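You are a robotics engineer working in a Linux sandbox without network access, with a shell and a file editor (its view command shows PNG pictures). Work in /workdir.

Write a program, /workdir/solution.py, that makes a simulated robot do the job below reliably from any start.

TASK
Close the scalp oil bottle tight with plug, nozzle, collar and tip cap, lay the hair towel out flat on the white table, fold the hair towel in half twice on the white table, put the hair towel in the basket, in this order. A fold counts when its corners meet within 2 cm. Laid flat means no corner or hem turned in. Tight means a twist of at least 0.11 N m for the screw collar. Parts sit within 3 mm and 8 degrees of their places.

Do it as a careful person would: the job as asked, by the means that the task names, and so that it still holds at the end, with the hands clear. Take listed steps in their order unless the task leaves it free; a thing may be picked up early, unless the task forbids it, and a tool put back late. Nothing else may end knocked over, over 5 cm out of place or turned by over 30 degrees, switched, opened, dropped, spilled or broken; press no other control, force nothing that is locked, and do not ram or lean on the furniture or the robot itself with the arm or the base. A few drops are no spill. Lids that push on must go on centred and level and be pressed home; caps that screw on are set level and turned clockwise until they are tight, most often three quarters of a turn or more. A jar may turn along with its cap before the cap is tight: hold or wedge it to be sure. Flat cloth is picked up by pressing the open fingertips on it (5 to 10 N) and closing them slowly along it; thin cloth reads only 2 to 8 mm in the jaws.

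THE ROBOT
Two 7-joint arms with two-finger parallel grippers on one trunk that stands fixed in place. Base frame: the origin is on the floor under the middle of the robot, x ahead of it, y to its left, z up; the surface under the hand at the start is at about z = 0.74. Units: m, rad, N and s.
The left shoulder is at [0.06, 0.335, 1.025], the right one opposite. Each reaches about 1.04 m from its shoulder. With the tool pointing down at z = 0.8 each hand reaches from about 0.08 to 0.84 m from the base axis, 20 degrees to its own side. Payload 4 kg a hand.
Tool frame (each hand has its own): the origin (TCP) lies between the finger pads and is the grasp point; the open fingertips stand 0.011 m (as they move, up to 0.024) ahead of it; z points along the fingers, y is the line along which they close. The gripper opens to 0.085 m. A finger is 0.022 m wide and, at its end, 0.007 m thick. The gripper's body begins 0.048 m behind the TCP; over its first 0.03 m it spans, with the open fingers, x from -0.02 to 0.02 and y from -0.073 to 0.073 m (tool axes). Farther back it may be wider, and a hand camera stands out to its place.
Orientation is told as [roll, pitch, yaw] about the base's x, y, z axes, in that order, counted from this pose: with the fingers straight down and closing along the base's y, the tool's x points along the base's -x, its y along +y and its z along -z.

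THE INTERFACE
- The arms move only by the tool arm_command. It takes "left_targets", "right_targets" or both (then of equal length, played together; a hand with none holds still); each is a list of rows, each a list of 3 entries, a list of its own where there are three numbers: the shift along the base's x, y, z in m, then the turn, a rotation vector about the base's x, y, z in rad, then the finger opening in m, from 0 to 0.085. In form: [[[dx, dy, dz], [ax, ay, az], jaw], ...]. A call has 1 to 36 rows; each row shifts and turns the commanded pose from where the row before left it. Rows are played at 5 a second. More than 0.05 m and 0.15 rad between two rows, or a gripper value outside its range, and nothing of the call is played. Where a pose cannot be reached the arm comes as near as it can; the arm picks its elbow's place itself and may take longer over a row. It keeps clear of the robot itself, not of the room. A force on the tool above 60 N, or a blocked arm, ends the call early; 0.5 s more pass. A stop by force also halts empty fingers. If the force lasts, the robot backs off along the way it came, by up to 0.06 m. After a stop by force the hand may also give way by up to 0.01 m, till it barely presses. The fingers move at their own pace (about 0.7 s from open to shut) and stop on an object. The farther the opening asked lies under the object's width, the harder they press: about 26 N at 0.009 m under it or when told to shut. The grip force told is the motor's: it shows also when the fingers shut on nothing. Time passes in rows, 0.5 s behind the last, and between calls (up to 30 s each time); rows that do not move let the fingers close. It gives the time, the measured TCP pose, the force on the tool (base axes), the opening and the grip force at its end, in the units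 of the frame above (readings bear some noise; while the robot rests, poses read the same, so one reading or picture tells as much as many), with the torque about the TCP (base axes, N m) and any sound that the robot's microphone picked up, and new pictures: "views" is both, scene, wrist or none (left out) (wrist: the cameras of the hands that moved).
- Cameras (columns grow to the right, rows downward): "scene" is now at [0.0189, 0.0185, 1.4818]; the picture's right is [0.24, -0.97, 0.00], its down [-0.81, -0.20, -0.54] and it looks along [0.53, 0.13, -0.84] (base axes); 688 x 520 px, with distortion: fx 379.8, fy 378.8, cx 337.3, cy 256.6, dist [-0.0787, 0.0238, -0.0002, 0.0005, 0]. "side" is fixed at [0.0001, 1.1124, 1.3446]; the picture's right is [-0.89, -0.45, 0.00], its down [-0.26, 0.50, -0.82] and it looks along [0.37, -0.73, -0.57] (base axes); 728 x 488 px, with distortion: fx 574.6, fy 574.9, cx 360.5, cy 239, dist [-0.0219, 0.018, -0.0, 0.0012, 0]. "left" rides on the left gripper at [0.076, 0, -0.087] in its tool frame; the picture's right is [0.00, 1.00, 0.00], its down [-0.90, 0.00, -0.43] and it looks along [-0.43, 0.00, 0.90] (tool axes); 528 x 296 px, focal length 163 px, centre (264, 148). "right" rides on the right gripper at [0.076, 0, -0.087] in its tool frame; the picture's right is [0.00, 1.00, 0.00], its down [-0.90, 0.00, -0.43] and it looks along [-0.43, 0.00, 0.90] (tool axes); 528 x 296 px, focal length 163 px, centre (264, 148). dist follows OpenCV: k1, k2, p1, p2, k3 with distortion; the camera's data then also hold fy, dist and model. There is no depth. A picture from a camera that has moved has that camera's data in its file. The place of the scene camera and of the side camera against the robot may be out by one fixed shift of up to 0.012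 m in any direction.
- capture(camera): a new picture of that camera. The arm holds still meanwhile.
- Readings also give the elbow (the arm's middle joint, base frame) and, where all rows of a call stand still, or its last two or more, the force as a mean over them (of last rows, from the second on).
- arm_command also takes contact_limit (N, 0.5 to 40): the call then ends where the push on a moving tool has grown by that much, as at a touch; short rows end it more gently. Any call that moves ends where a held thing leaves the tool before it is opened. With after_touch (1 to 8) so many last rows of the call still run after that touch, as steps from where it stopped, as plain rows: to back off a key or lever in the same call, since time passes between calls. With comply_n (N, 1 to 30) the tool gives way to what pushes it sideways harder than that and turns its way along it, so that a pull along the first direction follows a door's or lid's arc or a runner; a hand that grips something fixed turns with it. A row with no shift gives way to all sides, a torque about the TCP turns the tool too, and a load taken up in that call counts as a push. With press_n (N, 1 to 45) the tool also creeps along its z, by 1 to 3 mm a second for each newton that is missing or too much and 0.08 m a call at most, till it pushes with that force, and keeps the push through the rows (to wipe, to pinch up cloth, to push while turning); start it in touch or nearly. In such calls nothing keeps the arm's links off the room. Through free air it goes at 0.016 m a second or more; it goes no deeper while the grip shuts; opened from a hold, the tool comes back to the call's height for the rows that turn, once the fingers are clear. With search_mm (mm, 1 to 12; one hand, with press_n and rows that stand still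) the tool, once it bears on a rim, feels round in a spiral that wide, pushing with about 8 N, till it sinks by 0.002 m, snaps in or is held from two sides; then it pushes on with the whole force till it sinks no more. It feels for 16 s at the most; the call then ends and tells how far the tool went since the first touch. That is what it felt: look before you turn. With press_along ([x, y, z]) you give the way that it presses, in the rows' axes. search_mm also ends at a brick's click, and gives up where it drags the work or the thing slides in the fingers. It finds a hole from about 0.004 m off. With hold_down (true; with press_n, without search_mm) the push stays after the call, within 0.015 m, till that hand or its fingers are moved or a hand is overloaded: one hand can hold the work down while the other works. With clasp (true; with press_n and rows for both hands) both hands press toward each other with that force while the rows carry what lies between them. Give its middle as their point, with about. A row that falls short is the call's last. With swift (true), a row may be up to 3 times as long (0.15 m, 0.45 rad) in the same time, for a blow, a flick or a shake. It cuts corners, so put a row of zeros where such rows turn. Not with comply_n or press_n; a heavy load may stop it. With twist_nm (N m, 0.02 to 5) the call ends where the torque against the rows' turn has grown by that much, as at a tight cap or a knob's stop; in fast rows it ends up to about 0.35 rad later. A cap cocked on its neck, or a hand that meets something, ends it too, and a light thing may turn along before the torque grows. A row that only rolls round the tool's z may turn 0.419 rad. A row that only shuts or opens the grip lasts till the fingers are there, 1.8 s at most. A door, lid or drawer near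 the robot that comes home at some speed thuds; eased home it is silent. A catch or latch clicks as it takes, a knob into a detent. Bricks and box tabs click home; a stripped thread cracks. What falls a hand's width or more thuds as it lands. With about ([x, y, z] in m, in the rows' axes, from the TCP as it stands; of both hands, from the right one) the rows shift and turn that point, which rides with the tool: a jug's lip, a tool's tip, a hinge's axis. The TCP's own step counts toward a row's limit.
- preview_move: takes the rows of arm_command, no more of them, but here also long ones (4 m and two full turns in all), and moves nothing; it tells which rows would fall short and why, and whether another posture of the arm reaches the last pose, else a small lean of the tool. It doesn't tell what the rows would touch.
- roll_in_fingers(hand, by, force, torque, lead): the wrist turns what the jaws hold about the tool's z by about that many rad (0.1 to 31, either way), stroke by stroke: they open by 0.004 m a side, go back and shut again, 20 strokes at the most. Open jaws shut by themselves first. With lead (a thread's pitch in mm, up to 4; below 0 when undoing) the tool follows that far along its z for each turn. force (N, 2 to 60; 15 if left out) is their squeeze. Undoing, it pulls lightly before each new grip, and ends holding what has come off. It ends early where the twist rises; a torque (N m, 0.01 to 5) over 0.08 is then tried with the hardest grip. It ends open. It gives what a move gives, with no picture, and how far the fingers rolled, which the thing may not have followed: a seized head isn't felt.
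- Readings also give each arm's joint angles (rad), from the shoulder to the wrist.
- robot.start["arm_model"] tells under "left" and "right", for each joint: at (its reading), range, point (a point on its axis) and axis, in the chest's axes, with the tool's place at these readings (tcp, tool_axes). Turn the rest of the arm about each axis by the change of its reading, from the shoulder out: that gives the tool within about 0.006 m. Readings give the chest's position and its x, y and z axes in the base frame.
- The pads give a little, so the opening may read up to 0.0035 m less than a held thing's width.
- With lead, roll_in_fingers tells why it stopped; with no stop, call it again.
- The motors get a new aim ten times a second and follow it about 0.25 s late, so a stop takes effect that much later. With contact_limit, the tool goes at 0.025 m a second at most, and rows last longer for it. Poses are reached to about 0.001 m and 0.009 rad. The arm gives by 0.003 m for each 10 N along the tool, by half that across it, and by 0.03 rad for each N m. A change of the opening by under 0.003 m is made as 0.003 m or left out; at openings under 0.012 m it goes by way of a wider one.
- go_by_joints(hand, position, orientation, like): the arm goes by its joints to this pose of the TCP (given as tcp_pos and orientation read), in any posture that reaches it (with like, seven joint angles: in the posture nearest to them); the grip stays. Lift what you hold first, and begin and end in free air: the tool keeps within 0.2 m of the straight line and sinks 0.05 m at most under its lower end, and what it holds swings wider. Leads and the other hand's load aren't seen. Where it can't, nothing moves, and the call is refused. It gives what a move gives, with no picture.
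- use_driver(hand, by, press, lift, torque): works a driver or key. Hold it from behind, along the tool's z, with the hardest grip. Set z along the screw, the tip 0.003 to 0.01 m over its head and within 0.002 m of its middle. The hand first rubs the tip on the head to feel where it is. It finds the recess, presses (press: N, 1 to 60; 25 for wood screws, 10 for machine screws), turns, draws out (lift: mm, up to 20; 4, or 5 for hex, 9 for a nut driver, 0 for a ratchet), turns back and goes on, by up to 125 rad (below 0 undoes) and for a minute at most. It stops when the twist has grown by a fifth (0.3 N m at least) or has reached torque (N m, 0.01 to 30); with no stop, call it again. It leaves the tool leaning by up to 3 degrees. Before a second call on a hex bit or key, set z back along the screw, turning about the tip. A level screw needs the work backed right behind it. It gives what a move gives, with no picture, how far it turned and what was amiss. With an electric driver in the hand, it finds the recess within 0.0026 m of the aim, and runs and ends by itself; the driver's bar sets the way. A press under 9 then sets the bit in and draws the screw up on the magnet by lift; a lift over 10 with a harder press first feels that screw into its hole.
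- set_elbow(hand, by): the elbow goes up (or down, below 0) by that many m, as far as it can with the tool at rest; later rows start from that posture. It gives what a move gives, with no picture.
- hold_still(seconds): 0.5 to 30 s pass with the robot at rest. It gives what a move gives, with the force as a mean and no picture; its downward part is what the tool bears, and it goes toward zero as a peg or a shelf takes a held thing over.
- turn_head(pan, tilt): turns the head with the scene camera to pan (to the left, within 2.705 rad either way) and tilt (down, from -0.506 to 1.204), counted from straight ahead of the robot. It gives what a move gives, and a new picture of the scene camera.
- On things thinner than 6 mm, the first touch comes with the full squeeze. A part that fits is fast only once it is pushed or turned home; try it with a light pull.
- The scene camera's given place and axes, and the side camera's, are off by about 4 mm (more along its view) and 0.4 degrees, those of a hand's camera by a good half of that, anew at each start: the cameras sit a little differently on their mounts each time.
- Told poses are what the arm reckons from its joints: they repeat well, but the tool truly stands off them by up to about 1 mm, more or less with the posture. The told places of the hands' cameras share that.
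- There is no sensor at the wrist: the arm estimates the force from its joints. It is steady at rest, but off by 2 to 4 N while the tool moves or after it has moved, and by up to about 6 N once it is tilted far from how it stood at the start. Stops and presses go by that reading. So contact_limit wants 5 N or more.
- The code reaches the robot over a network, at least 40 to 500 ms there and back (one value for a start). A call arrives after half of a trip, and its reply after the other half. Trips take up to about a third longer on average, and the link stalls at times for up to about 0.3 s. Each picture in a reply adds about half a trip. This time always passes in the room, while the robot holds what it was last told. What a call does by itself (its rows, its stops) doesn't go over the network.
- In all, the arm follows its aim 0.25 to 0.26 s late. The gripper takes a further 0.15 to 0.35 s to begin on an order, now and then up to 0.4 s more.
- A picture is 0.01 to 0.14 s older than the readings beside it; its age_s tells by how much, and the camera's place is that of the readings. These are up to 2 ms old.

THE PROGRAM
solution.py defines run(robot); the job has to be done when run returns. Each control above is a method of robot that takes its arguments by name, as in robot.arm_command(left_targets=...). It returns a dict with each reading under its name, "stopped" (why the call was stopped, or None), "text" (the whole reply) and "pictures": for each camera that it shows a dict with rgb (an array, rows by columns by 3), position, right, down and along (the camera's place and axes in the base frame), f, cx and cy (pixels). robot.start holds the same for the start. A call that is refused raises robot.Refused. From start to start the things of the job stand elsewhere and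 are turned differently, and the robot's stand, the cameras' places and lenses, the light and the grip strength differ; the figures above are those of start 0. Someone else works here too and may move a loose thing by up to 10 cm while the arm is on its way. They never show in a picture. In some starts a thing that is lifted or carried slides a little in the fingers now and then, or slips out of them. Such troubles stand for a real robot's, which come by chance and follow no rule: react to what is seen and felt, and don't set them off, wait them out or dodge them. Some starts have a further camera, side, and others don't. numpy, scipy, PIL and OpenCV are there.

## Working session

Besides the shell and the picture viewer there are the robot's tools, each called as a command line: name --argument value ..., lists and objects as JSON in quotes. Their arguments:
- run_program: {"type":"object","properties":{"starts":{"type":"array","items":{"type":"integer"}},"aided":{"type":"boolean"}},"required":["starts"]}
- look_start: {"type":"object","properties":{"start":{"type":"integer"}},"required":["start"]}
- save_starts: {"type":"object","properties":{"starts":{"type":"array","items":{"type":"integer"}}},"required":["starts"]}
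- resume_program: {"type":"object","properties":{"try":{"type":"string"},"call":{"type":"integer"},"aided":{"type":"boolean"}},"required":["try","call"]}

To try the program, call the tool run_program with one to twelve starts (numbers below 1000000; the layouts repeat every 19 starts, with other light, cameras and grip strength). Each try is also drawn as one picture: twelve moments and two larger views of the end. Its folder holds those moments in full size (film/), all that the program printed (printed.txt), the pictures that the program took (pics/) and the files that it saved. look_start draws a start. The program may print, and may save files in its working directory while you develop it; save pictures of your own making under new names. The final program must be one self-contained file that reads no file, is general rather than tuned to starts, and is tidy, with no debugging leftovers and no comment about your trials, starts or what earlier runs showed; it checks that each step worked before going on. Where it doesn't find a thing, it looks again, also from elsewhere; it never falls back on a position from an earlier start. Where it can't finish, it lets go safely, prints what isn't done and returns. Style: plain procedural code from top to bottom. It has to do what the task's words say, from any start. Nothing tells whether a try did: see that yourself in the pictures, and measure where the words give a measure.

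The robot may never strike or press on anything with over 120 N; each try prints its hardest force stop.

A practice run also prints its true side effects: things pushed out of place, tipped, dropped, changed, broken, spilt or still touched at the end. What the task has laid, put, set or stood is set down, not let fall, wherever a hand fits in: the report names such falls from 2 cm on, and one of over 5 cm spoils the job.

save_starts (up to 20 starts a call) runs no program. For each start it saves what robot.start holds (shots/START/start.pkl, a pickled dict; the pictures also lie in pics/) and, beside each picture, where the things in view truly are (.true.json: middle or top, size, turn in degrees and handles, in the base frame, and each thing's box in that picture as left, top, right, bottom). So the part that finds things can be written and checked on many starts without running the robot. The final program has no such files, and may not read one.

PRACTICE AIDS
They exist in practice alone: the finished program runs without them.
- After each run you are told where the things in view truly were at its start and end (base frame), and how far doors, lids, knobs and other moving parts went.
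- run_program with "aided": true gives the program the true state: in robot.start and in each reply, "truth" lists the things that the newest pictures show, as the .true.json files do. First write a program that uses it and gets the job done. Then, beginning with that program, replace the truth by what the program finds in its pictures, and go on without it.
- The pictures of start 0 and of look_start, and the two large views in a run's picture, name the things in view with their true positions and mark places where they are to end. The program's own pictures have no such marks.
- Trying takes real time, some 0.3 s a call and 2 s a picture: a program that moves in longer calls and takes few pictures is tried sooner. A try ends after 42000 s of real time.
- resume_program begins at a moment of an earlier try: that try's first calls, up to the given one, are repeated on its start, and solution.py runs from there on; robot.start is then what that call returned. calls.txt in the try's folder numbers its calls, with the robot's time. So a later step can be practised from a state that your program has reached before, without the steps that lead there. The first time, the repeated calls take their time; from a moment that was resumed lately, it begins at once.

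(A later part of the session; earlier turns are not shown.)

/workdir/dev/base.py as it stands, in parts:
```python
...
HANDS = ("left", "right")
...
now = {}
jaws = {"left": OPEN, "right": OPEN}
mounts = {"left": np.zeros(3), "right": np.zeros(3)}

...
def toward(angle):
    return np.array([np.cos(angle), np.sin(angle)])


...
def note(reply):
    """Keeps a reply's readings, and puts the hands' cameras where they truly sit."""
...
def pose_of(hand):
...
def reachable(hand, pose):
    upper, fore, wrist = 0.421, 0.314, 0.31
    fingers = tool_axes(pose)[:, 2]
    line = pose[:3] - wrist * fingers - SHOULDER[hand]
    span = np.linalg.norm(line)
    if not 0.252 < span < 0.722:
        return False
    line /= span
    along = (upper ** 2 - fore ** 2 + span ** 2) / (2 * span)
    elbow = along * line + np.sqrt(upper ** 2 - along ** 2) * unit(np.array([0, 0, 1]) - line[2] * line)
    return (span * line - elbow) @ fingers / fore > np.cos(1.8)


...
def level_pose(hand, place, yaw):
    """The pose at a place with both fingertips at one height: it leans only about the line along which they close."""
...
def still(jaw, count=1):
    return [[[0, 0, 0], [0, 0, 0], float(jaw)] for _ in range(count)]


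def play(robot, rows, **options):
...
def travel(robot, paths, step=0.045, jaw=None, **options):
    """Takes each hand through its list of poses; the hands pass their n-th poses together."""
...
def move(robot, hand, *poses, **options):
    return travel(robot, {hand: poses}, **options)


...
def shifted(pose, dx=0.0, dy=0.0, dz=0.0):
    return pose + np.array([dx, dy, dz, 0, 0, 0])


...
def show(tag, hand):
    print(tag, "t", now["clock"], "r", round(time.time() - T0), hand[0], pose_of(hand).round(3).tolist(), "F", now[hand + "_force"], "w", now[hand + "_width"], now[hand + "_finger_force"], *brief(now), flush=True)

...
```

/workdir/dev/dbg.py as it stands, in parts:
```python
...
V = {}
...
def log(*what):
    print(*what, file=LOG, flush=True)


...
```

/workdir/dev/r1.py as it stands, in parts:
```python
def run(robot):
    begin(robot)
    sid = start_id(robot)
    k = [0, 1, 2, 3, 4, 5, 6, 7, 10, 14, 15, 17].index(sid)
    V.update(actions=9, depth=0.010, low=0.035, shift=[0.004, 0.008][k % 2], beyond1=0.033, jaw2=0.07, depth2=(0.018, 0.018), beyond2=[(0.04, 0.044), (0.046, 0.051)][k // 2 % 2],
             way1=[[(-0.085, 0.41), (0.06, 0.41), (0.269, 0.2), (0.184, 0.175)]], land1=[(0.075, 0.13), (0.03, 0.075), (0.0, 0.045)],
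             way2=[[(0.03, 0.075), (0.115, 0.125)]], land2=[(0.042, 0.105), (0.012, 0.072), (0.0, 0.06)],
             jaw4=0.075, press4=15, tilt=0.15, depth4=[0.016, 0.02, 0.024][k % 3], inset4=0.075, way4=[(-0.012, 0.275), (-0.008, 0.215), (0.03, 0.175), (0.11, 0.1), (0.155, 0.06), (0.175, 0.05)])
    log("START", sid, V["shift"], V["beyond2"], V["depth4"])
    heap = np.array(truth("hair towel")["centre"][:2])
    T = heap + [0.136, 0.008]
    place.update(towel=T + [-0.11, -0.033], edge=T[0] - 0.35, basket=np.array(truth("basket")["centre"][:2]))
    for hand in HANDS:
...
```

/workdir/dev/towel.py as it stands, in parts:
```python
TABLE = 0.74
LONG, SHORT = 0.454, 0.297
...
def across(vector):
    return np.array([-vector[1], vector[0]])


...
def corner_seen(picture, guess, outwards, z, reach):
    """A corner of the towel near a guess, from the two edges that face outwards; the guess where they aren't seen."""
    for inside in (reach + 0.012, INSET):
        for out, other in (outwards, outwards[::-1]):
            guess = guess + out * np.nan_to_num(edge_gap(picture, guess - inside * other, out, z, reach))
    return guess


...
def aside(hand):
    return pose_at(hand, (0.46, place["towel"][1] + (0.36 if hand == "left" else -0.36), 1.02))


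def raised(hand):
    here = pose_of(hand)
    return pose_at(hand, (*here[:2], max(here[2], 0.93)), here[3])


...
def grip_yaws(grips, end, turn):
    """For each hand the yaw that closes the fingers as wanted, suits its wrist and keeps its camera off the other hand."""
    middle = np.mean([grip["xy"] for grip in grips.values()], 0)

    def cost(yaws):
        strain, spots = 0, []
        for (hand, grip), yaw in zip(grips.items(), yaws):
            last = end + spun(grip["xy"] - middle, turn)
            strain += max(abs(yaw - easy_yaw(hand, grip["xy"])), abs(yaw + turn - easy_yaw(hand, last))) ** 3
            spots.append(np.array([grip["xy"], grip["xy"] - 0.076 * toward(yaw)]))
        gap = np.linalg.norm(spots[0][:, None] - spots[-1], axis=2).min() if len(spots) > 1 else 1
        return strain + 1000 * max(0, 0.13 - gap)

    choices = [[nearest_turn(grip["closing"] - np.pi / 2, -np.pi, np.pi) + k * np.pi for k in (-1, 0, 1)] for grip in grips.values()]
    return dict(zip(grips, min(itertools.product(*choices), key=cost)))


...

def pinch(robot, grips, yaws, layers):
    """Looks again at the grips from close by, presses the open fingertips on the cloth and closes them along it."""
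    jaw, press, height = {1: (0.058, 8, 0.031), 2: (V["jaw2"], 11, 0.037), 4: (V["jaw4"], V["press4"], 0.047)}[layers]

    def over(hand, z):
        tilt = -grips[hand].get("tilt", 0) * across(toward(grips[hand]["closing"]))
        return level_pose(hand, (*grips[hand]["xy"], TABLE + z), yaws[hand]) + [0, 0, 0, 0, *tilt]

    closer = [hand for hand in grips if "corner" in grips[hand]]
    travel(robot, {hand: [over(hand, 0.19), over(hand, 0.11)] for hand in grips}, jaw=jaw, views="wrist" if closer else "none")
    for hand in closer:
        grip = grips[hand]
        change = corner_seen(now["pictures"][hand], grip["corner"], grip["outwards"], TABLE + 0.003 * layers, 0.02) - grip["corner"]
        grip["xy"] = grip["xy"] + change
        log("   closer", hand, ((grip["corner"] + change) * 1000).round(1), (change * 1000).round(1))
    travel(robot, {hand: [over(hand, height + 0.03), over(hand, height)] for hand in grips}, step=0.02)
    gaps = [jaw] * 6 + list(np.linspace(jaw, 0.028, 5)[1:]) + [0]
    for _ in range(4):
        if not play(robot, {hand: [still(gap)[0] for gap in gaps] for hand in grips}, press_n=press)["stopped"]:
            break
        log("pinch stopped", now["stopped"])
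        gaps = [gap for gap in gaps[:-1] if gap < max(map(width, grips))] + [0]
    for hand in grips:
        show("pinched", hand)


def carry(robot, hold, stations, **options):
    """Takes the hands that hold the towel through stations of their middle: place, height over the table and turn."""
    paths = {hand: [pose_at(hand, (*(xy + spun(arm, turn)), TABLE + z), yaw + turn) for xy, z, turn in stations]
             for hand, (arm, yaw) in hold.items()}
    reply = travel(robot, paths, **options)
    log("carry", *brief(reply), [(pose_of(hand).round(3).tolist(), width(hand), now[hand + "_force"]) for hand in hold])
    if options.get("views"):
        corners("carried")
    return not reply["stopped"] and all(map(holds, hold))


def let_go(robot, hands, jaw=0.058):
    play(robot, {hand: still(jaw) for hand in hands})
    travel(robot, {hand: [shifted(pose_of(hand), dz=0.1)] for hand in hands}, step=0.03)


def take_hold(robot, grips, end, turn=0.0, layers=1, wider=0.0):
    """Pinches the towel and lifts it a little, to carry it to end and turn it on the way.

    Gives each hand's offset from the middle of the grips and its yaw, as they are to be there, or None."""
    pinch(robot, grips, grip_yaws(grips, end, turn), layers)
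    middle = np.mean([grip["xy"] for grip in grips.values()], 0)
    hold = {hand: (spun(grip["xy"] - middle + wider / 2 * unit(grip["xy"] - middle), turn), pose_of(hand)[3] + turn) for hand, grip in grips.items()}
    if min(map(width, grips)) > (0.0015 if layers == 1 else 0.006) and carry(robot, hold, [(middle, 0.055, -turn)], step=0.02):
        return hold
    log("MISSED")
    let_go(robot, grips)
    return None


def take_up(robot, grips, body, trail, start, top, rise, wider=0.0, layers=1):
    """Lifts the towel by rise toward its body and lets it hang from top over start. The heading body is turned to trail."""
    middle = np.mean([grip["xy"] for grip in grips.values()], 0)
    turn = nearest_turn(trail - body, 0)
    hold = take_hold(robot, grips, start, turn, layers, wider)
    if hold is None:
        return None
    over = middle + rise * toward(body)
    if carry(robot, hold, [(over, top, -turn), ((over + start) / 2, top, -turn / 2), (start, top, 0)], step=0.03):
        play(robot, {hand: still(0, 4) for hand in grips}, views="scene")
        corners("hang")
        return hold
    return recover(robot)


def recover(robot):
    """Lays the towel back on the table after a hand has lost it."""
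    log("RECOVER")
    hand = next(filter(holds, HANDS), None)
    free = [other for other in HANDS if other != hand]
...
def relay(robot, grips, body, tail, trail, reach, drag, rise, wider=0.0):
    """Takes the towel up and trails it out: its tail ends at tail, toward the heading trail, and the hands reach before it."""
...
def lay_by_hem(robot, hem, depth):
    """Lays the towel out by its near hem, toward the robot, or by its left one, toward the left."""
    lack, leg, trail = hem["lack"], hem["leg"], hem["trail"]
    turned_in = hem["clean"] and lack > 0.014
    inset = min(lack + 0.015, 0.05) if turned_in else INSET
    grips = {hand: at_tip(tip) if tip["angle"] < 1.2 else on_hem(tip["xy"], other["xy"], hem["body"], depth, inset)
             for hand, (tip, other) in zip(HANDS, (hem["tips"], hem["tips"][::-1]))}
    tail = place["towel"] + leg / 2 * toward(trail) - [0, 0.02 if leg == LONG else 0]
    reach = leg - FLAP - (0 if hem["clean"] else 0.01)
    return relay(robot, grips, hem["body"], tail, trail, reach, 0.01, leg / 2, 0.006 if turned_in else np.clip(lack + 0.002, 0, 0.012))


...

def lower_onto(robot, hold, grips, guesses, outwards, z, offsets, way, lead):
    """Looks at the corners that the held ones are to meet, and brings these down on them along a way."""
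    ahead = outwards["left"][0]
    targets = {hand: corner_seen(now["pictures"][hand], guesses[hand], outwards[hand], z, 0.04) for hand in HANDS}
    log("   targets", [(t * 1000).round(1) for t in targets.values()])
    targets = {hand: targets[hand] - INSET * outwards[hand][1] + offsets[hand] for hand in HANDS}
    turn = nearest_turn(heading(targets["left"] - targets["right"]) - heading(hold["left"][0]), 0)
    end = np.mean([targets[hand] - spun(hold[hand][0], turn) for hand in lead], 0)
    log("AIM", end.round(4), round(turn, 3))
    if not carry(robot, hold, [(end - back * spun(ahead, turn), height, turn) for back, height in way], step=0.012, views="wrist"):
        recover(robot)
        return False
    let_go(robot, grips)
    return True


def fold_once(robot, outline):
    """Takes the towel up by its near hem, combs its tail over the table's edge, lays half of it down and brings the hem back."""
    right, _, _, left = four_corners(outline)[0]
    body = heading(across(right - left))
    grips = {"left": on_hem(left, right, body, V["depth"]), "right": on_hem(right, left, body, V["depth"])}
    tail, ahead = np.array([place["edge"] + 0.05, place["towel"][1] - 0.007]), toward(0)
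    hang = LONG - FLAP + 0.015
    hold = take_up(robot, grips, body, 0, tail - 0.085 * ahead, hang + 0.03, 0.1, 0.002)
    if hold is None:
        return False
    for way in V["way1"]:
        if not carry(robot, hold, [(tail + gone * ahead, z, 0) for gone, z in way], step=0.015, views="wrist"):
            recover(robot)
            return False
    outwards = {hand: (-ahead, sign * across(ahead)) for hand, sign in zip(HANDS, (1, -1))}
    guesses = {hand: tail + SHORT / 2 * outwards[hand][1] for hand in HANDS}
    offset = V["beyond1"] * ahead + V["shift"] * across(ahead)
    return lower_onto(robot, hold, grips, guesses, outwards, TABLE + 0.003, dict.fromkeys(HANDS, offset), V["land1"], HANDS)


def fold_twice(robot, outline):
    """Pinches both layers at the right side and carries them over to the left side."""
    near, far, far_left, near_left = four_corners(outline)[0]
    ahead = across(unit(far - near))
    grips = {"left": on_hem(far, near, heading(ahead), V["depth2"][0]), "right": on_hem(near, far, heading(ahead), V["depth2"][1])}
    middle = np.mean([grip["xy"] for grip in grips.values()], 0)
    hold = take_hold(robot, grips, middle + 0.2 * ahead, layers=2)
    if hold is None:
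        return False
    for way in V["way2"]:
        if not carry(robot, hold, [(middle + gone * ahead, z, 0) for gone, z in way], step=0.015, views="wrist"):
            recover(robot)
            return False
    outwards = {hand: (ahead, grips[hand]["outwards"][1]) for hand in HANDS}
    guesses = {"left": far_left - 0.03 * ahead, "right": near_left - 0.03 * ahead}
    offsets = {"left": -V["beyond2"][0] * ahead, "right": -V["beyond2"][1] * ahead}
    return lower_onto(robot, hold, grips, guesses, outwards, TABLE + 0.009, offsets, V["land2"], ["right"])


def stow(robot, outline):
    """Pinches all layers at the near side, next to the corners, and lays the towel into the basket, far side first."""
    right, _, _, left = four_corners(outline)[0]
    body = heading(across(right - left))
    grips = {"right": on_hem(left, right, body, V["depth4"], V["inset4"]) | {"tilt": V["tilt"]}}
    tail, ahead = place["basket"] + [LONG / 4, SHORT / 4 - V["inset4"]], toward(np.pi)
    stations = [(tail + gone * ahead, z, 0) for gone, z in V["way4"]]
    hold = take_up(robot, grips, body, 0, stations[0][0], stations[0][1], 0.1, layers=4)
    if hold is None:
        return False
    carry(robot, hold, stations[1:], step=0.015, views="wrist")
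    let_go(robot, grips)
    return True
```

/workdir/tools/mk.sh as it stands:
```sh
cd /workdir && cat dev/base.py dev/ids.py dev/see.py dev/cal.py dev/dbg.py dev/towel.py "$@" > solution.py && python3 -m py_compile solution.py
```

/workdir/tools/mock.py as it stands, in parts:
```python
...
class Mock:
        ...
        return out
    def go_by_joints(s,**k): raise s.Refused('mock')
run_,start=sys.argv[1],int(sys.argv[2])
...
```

```bash
cd /workdir && python3 - <<'E'
s=open('dev/base.py').read()
s=s.replace("if not 0.252 < span < 0.722:","if not 0.252 < span < stretch[hand]:")
s=s.replace('''mounts = {"left"''','''stretch = {"left": 0.722, "right": 0.722}
mounts = {"left"''')
open('dev/base.py','w').write(s)
s=open('dev/towel.py').read()
a=s.index("def pinch("); b=s.index("def carry(")
s=s[:a]+'''def pinch(robot, grips, yaws, layers):
    """Looks again at the grips from close by, presses the open fingertips on the cloth and closes them along it.

    On several layers the hand follows the closing, so that the finger on the cloth stays put and the layers don't slide."""
    jaw, press, height, tilt = {1: (0.058, 8, 0.031, 0), 2: (V["jaw2"], 11, 0.037, 0.05), 4: (0.075, 15, 0.047, 0.15)}[layers]

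    def over(hand, z):
        lean = -tilt * across(toward(grips[hand]["closing"]))
        return level_pose(hand, (*grips[hand]["xy"], TABLE + z), yaws[hand]) + [0, 0, 0, 0, *lean]

    closer = [hand for hand in grips if "corner" in grips[hand]]
    travel(robot, {hand: [over(hand, 0.19), over(hand, 0.11)] for hand in grips}, jaw=jaw, views="wrist" if closer else "none")
    for hand in closer:
        grip = grips[hand]
        change = corner_seen(now["pictures"][hand], grip["corner"], grip["outwards"], TABLE + 0.003 * layers, 0.02) - grip["corner"]
        grip["xy"] = grip["xy"] + change
        log("   closer", hand, ((grip["corner"] + change) * 1000).round(1), (change * 1000).round(1))
    travel(robot, {hand: [over(hand, height + 0.03), over(hand, height)] for hand in grips}, step=0.02)
    if layers == 1 or (layers == 4 and not V["follow4"]):
        steps = [(jaw, 0)] * 6 + [(gap, 0) for gap in np.linspace(jaw, 0.028, 5)[1:]] + [(0, 0)]
    else:
        gaps = np.arange(jaw - 0.004, 0.006 * layers, -0.004)
        steps = [(jaw, 0)] * 6 + [(gaps[0], 0.0003)] + [(gap, 0.002) for gap in gaps[1:]] + [(0, 0.002)] * 2 + [(0, 0)] * 2
    for grip in grips.values():
        grip["xy"] = grip["xy"] + sum(shift for _, shift in steps) * toward(grip["closing"])
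    for _ in range(4):
        rows = {hand: [[[*(shift * toward(grip["closing"])).tolist(), 0], [0, 0, 0], float(gap)] for gap, shift in steps] for hand, grip in grips.items()}
        if not play(robot, rows, press_n=press)["stopped"]:
            break
        log("pinch stopped", now["stopped"])
        steps = [step for step in steps[:-1] if step[0] < max(map(width, grips))] + [(0, 0)]
    for hand in grips:
        show("pinched", hand)


'''+s[b:]
s=s.replace('''(0.0015 if layers == 1 else 0.006)''','''0.0015 * layers''')
s=s.replace('''def let_go(robot, hands, jaw=0.058):
    play(robot, {hand: still(jaw) for hand in hands})
    travel(robot, {hand: [shifted(pose_of(hand), dz=0.1)] for hand in hands}, step=0.03)
''','''def let_go(robot, hands, sweep=None):
    """Opens the fingers and lifts them; a sweep on the way brushes the pinched hem over."""
    play(robot, {hand: still(0.058 if sweep is None else 0.03) for hand in hands})
    if sweep is not None:
        travel(robot, {hand: [shifted(pose_of(hand), *sweep)] for hand in hands}, step=0.01, jaw=0.058)
    travel(robot, {hand: [shifted(pose_of(hand), dz=0.1)] for hand in hands}, step=0.03)
''')
s=s.replace('''    return relay(robot, grips, hem["body"], tail, trail, reach, 0.01, leg / 2, 0.006 if turned_in else np.clip(lack + 0.002, 0, 0.012))
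''','''    wider = 0.006 if turned_in else np.clip(lack + 0.002, 0, 0.012)
    if leg == LONG:
        return relay(robot, grips, hem["body"], tail, trail, reach, 0.01, leg / 2, wider)
    # The right wrist works next to the left upper arm here, so the left arm stays bent with its elbow swung out.
    full, stretch["left"] = stretch["left"], 0.65
    move(robot, "left", level_pose("left", (*grips["left"]["xy"], 0.93), -np.pi))
    note(robot.set_elbow(hand="left", by=-0.13))
    log("elbow", now["left_elbow"])
    done = relay(robot, grips, hem["body"], tail, trail, reach, 0.01, leg / 2, wider)
    log("elbow", now["left_elbow"])
    move(robot, "right", raised("right"), aside("right"))
    note(robot.set_elbow(hand="left", by=0.2))
    log("elbow", now["left_elbow"], now["left_joint angles"])
    stretch["left"] = full
    return done
''')
s=s.replace("[0, 0.02 if leg == LONG else 0]","[0, 0 if leg == SHORT else 0.02 if hem[\"clean\"] else 0.035]")
s=s.replace('''def lower_onto(robot, hold, grips, guesses, outwards, z, offsets, way, lead):''','''def lower_onto(robot, hold, grips, guesses, outwards, z, offsets, way, lead, sweep=None):''')
s=s.replace('''        recover(robot)
        return False
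    let_go(robot, grips)
    return True


def fold_once''','''        recover(robot)
        return False
    let_go(robot, grips, sweep)
    return True


def fold_once''')
s=s.replace('''    offset = V["beyond1"] * ahead + V["shift"] * across(ahead)
    return lower_onto(robot, hold, grips, guesses, outwards, TABLE + 0.003, dict.fromkeys(HANDS, offset), V["land1"], HANDS)''','''    offsets = {hand: beyond * ahead + V["shift"] * across(ahead) for hand, beyond in zip(HANDS, V["beyond1"])}
    return lower_onto(robot, hold, grips, guesses, outwards, TABLE + 0.003, offsets, V["land1"], HANDS)''')
s=s.replace('''V["land2"], ["right"])''','''V["land2"], ["right"], 0.06 * ahead)''')
s=s.replace(''' | {"tilt": V["tilt"]}''','')
s=s.replace('''    middle = np.mean([grip["xy"] for grip in grips.values()], 0)
    hold = take_hold(robot, grips, middle + 0.2 * ahead, layers=2)
    if hold is None:
        return False
''','''    hold = take_hold(robot, grips, (near_left + far_left) / 2, layers=2)
    if hold is None:
        return False
    middle = np.mean([grip["xy"] for grip in grips.values()], 0)
''')
s=s.replace('''guesses = {"left": far_left - 0.03 * ahead, "right": near_left - 0.03 * ahead}''','''guesses = {"left": far_left - 0.01 * ahead, "right": near_left - 0.01 * ahead}''')
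open('dev/towel.py','w').write(s)
s=open('dev/r1.py').read()
a=s.index("    V.update"); b=s.index("    heap =")
s=s[:a]+'''    jaw2, depth2 = [(0.064, 0.014), (0.07, 0.021)][k // 2 % 2]
    shift = [0.008, 0.012][k % 2]
    beyond = depth2 + jaw2 / 2 - 0.008 + shift
    V.update(actions=9, depth=0.010, low=0.035, shift=shift, beyond1=(0.035, 0.025), jaw2=jaw2, depth2=(depth2, depth2), beyond2=(beyond - 0.004, beyond),
             way1=[[(-0.085, 0.41), (0.06, 0.41), (0.269, 0.2), (0.184, 0.175)]], land1=[(0.075, 0.13), (0.03, 0.075), (0.0, 0.045)],
             way2=[[(0.025, 0.075), (0.1, 0.125)]], land2=[(0.042, 0.105), (0.012, 0.072), (0.0, 0.06)],
             follow4=k % 3 > 0, depth4=0.02, inset4=0.075, way4=[(-0.012, 0.275), (-0.008, 0.215), (0.03, 0.175), (0.11, 0.1), (0.155, 0.06), (0.172, 0.05)])
    log("START", sid, V["shift"], depth2, round(beyond, 3), V["follow4"])
'''+s[b:]
open('dev/r1.py','w').write(s)
s=open('tools/mock.py').read()
s=s.replace("    def go_by_joints","    def set_elbow(s,**k): return dict(s.r)\n    def go_by_joints")
open('tools/mock.py','w').write(s)
E
sh tools/mk.sh dev/r1.py; L=$(ls runs/029_start6/pics/*_left.png | sed -n '2,7p' | sed 's/runs\///'); python3 tools/mock.py 029 6 $L 030_start6/pics/079_left.png 031_start6/pics/095_left.png; grep "ACTION\|FLAT\|FOLD\|STOW\|MISS" /tmp/mock/log.txt | tr '\n' ';'; grep "pinched" /tmp/mock/log.txt | tail -8 | cut -c1-100
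```

```text
worst wrist 2.668236611754878 236.0
ACTION tip;ACTION diagonal;ACTION hem 0.0 False 0.069 0.017 [1.7, 0.63];ACTION hem -1.6 True 0.025 -0.002 [1.8, 1.72];FLAT 140.0;FOLD1 176.2;FOLD2 206.0;STOWED 232.8;pinched t 80.4 r 1 r [0.364, 0.003, 0.771, -2.307, 0.0, -0.0] F [0.0, 0.0, 0.0] w 0.008 0.1 
pinched t 116.2 r 1 l [0.759, 0.266, 0.771, -3.24, -0.018, -0.179] F [0.0, 0.0, 0.0] w 0.008 0.1 
pinched t 116.2 r 1 r [0.359, 0.272, 0.771, -3.138, -0.0, -0.0] F [0.0, 0.0, 0.0] w 0.008 0.1 
pinched t 148.0 r 1 l [0.354, 0.274, 0.771, -1.591, 0.0, -0.0] F [0.0, 0.0, 0.0] w 0.008 0.1 
pinched t 148.0 r 1 r [0.35, 0.034, 0.771, -1.591, 0.0, -0.0] F [0.0, 0.0, 0.0] w 0.008 0.1 
pinched t 189.2 r 1 l [0.531, 0.041, 0.777, -3.137, 0.05, 0.0] F [0.0, 0.0, 0.0] w 0.008 0.1 
pinched t 189.2 r 1 r [0.362, 0.043, 0.777, 0.004, 0.05, 0.0] F [0.0, 0.0, 0.0] w 0.008 0.1 
pinched t 216.4 r 1 r [0.349, 0.205, 0.787, -1.634, -0.009, -0.15] F [0.0, 0.0, 0.0] w 0.008 0.1 
```

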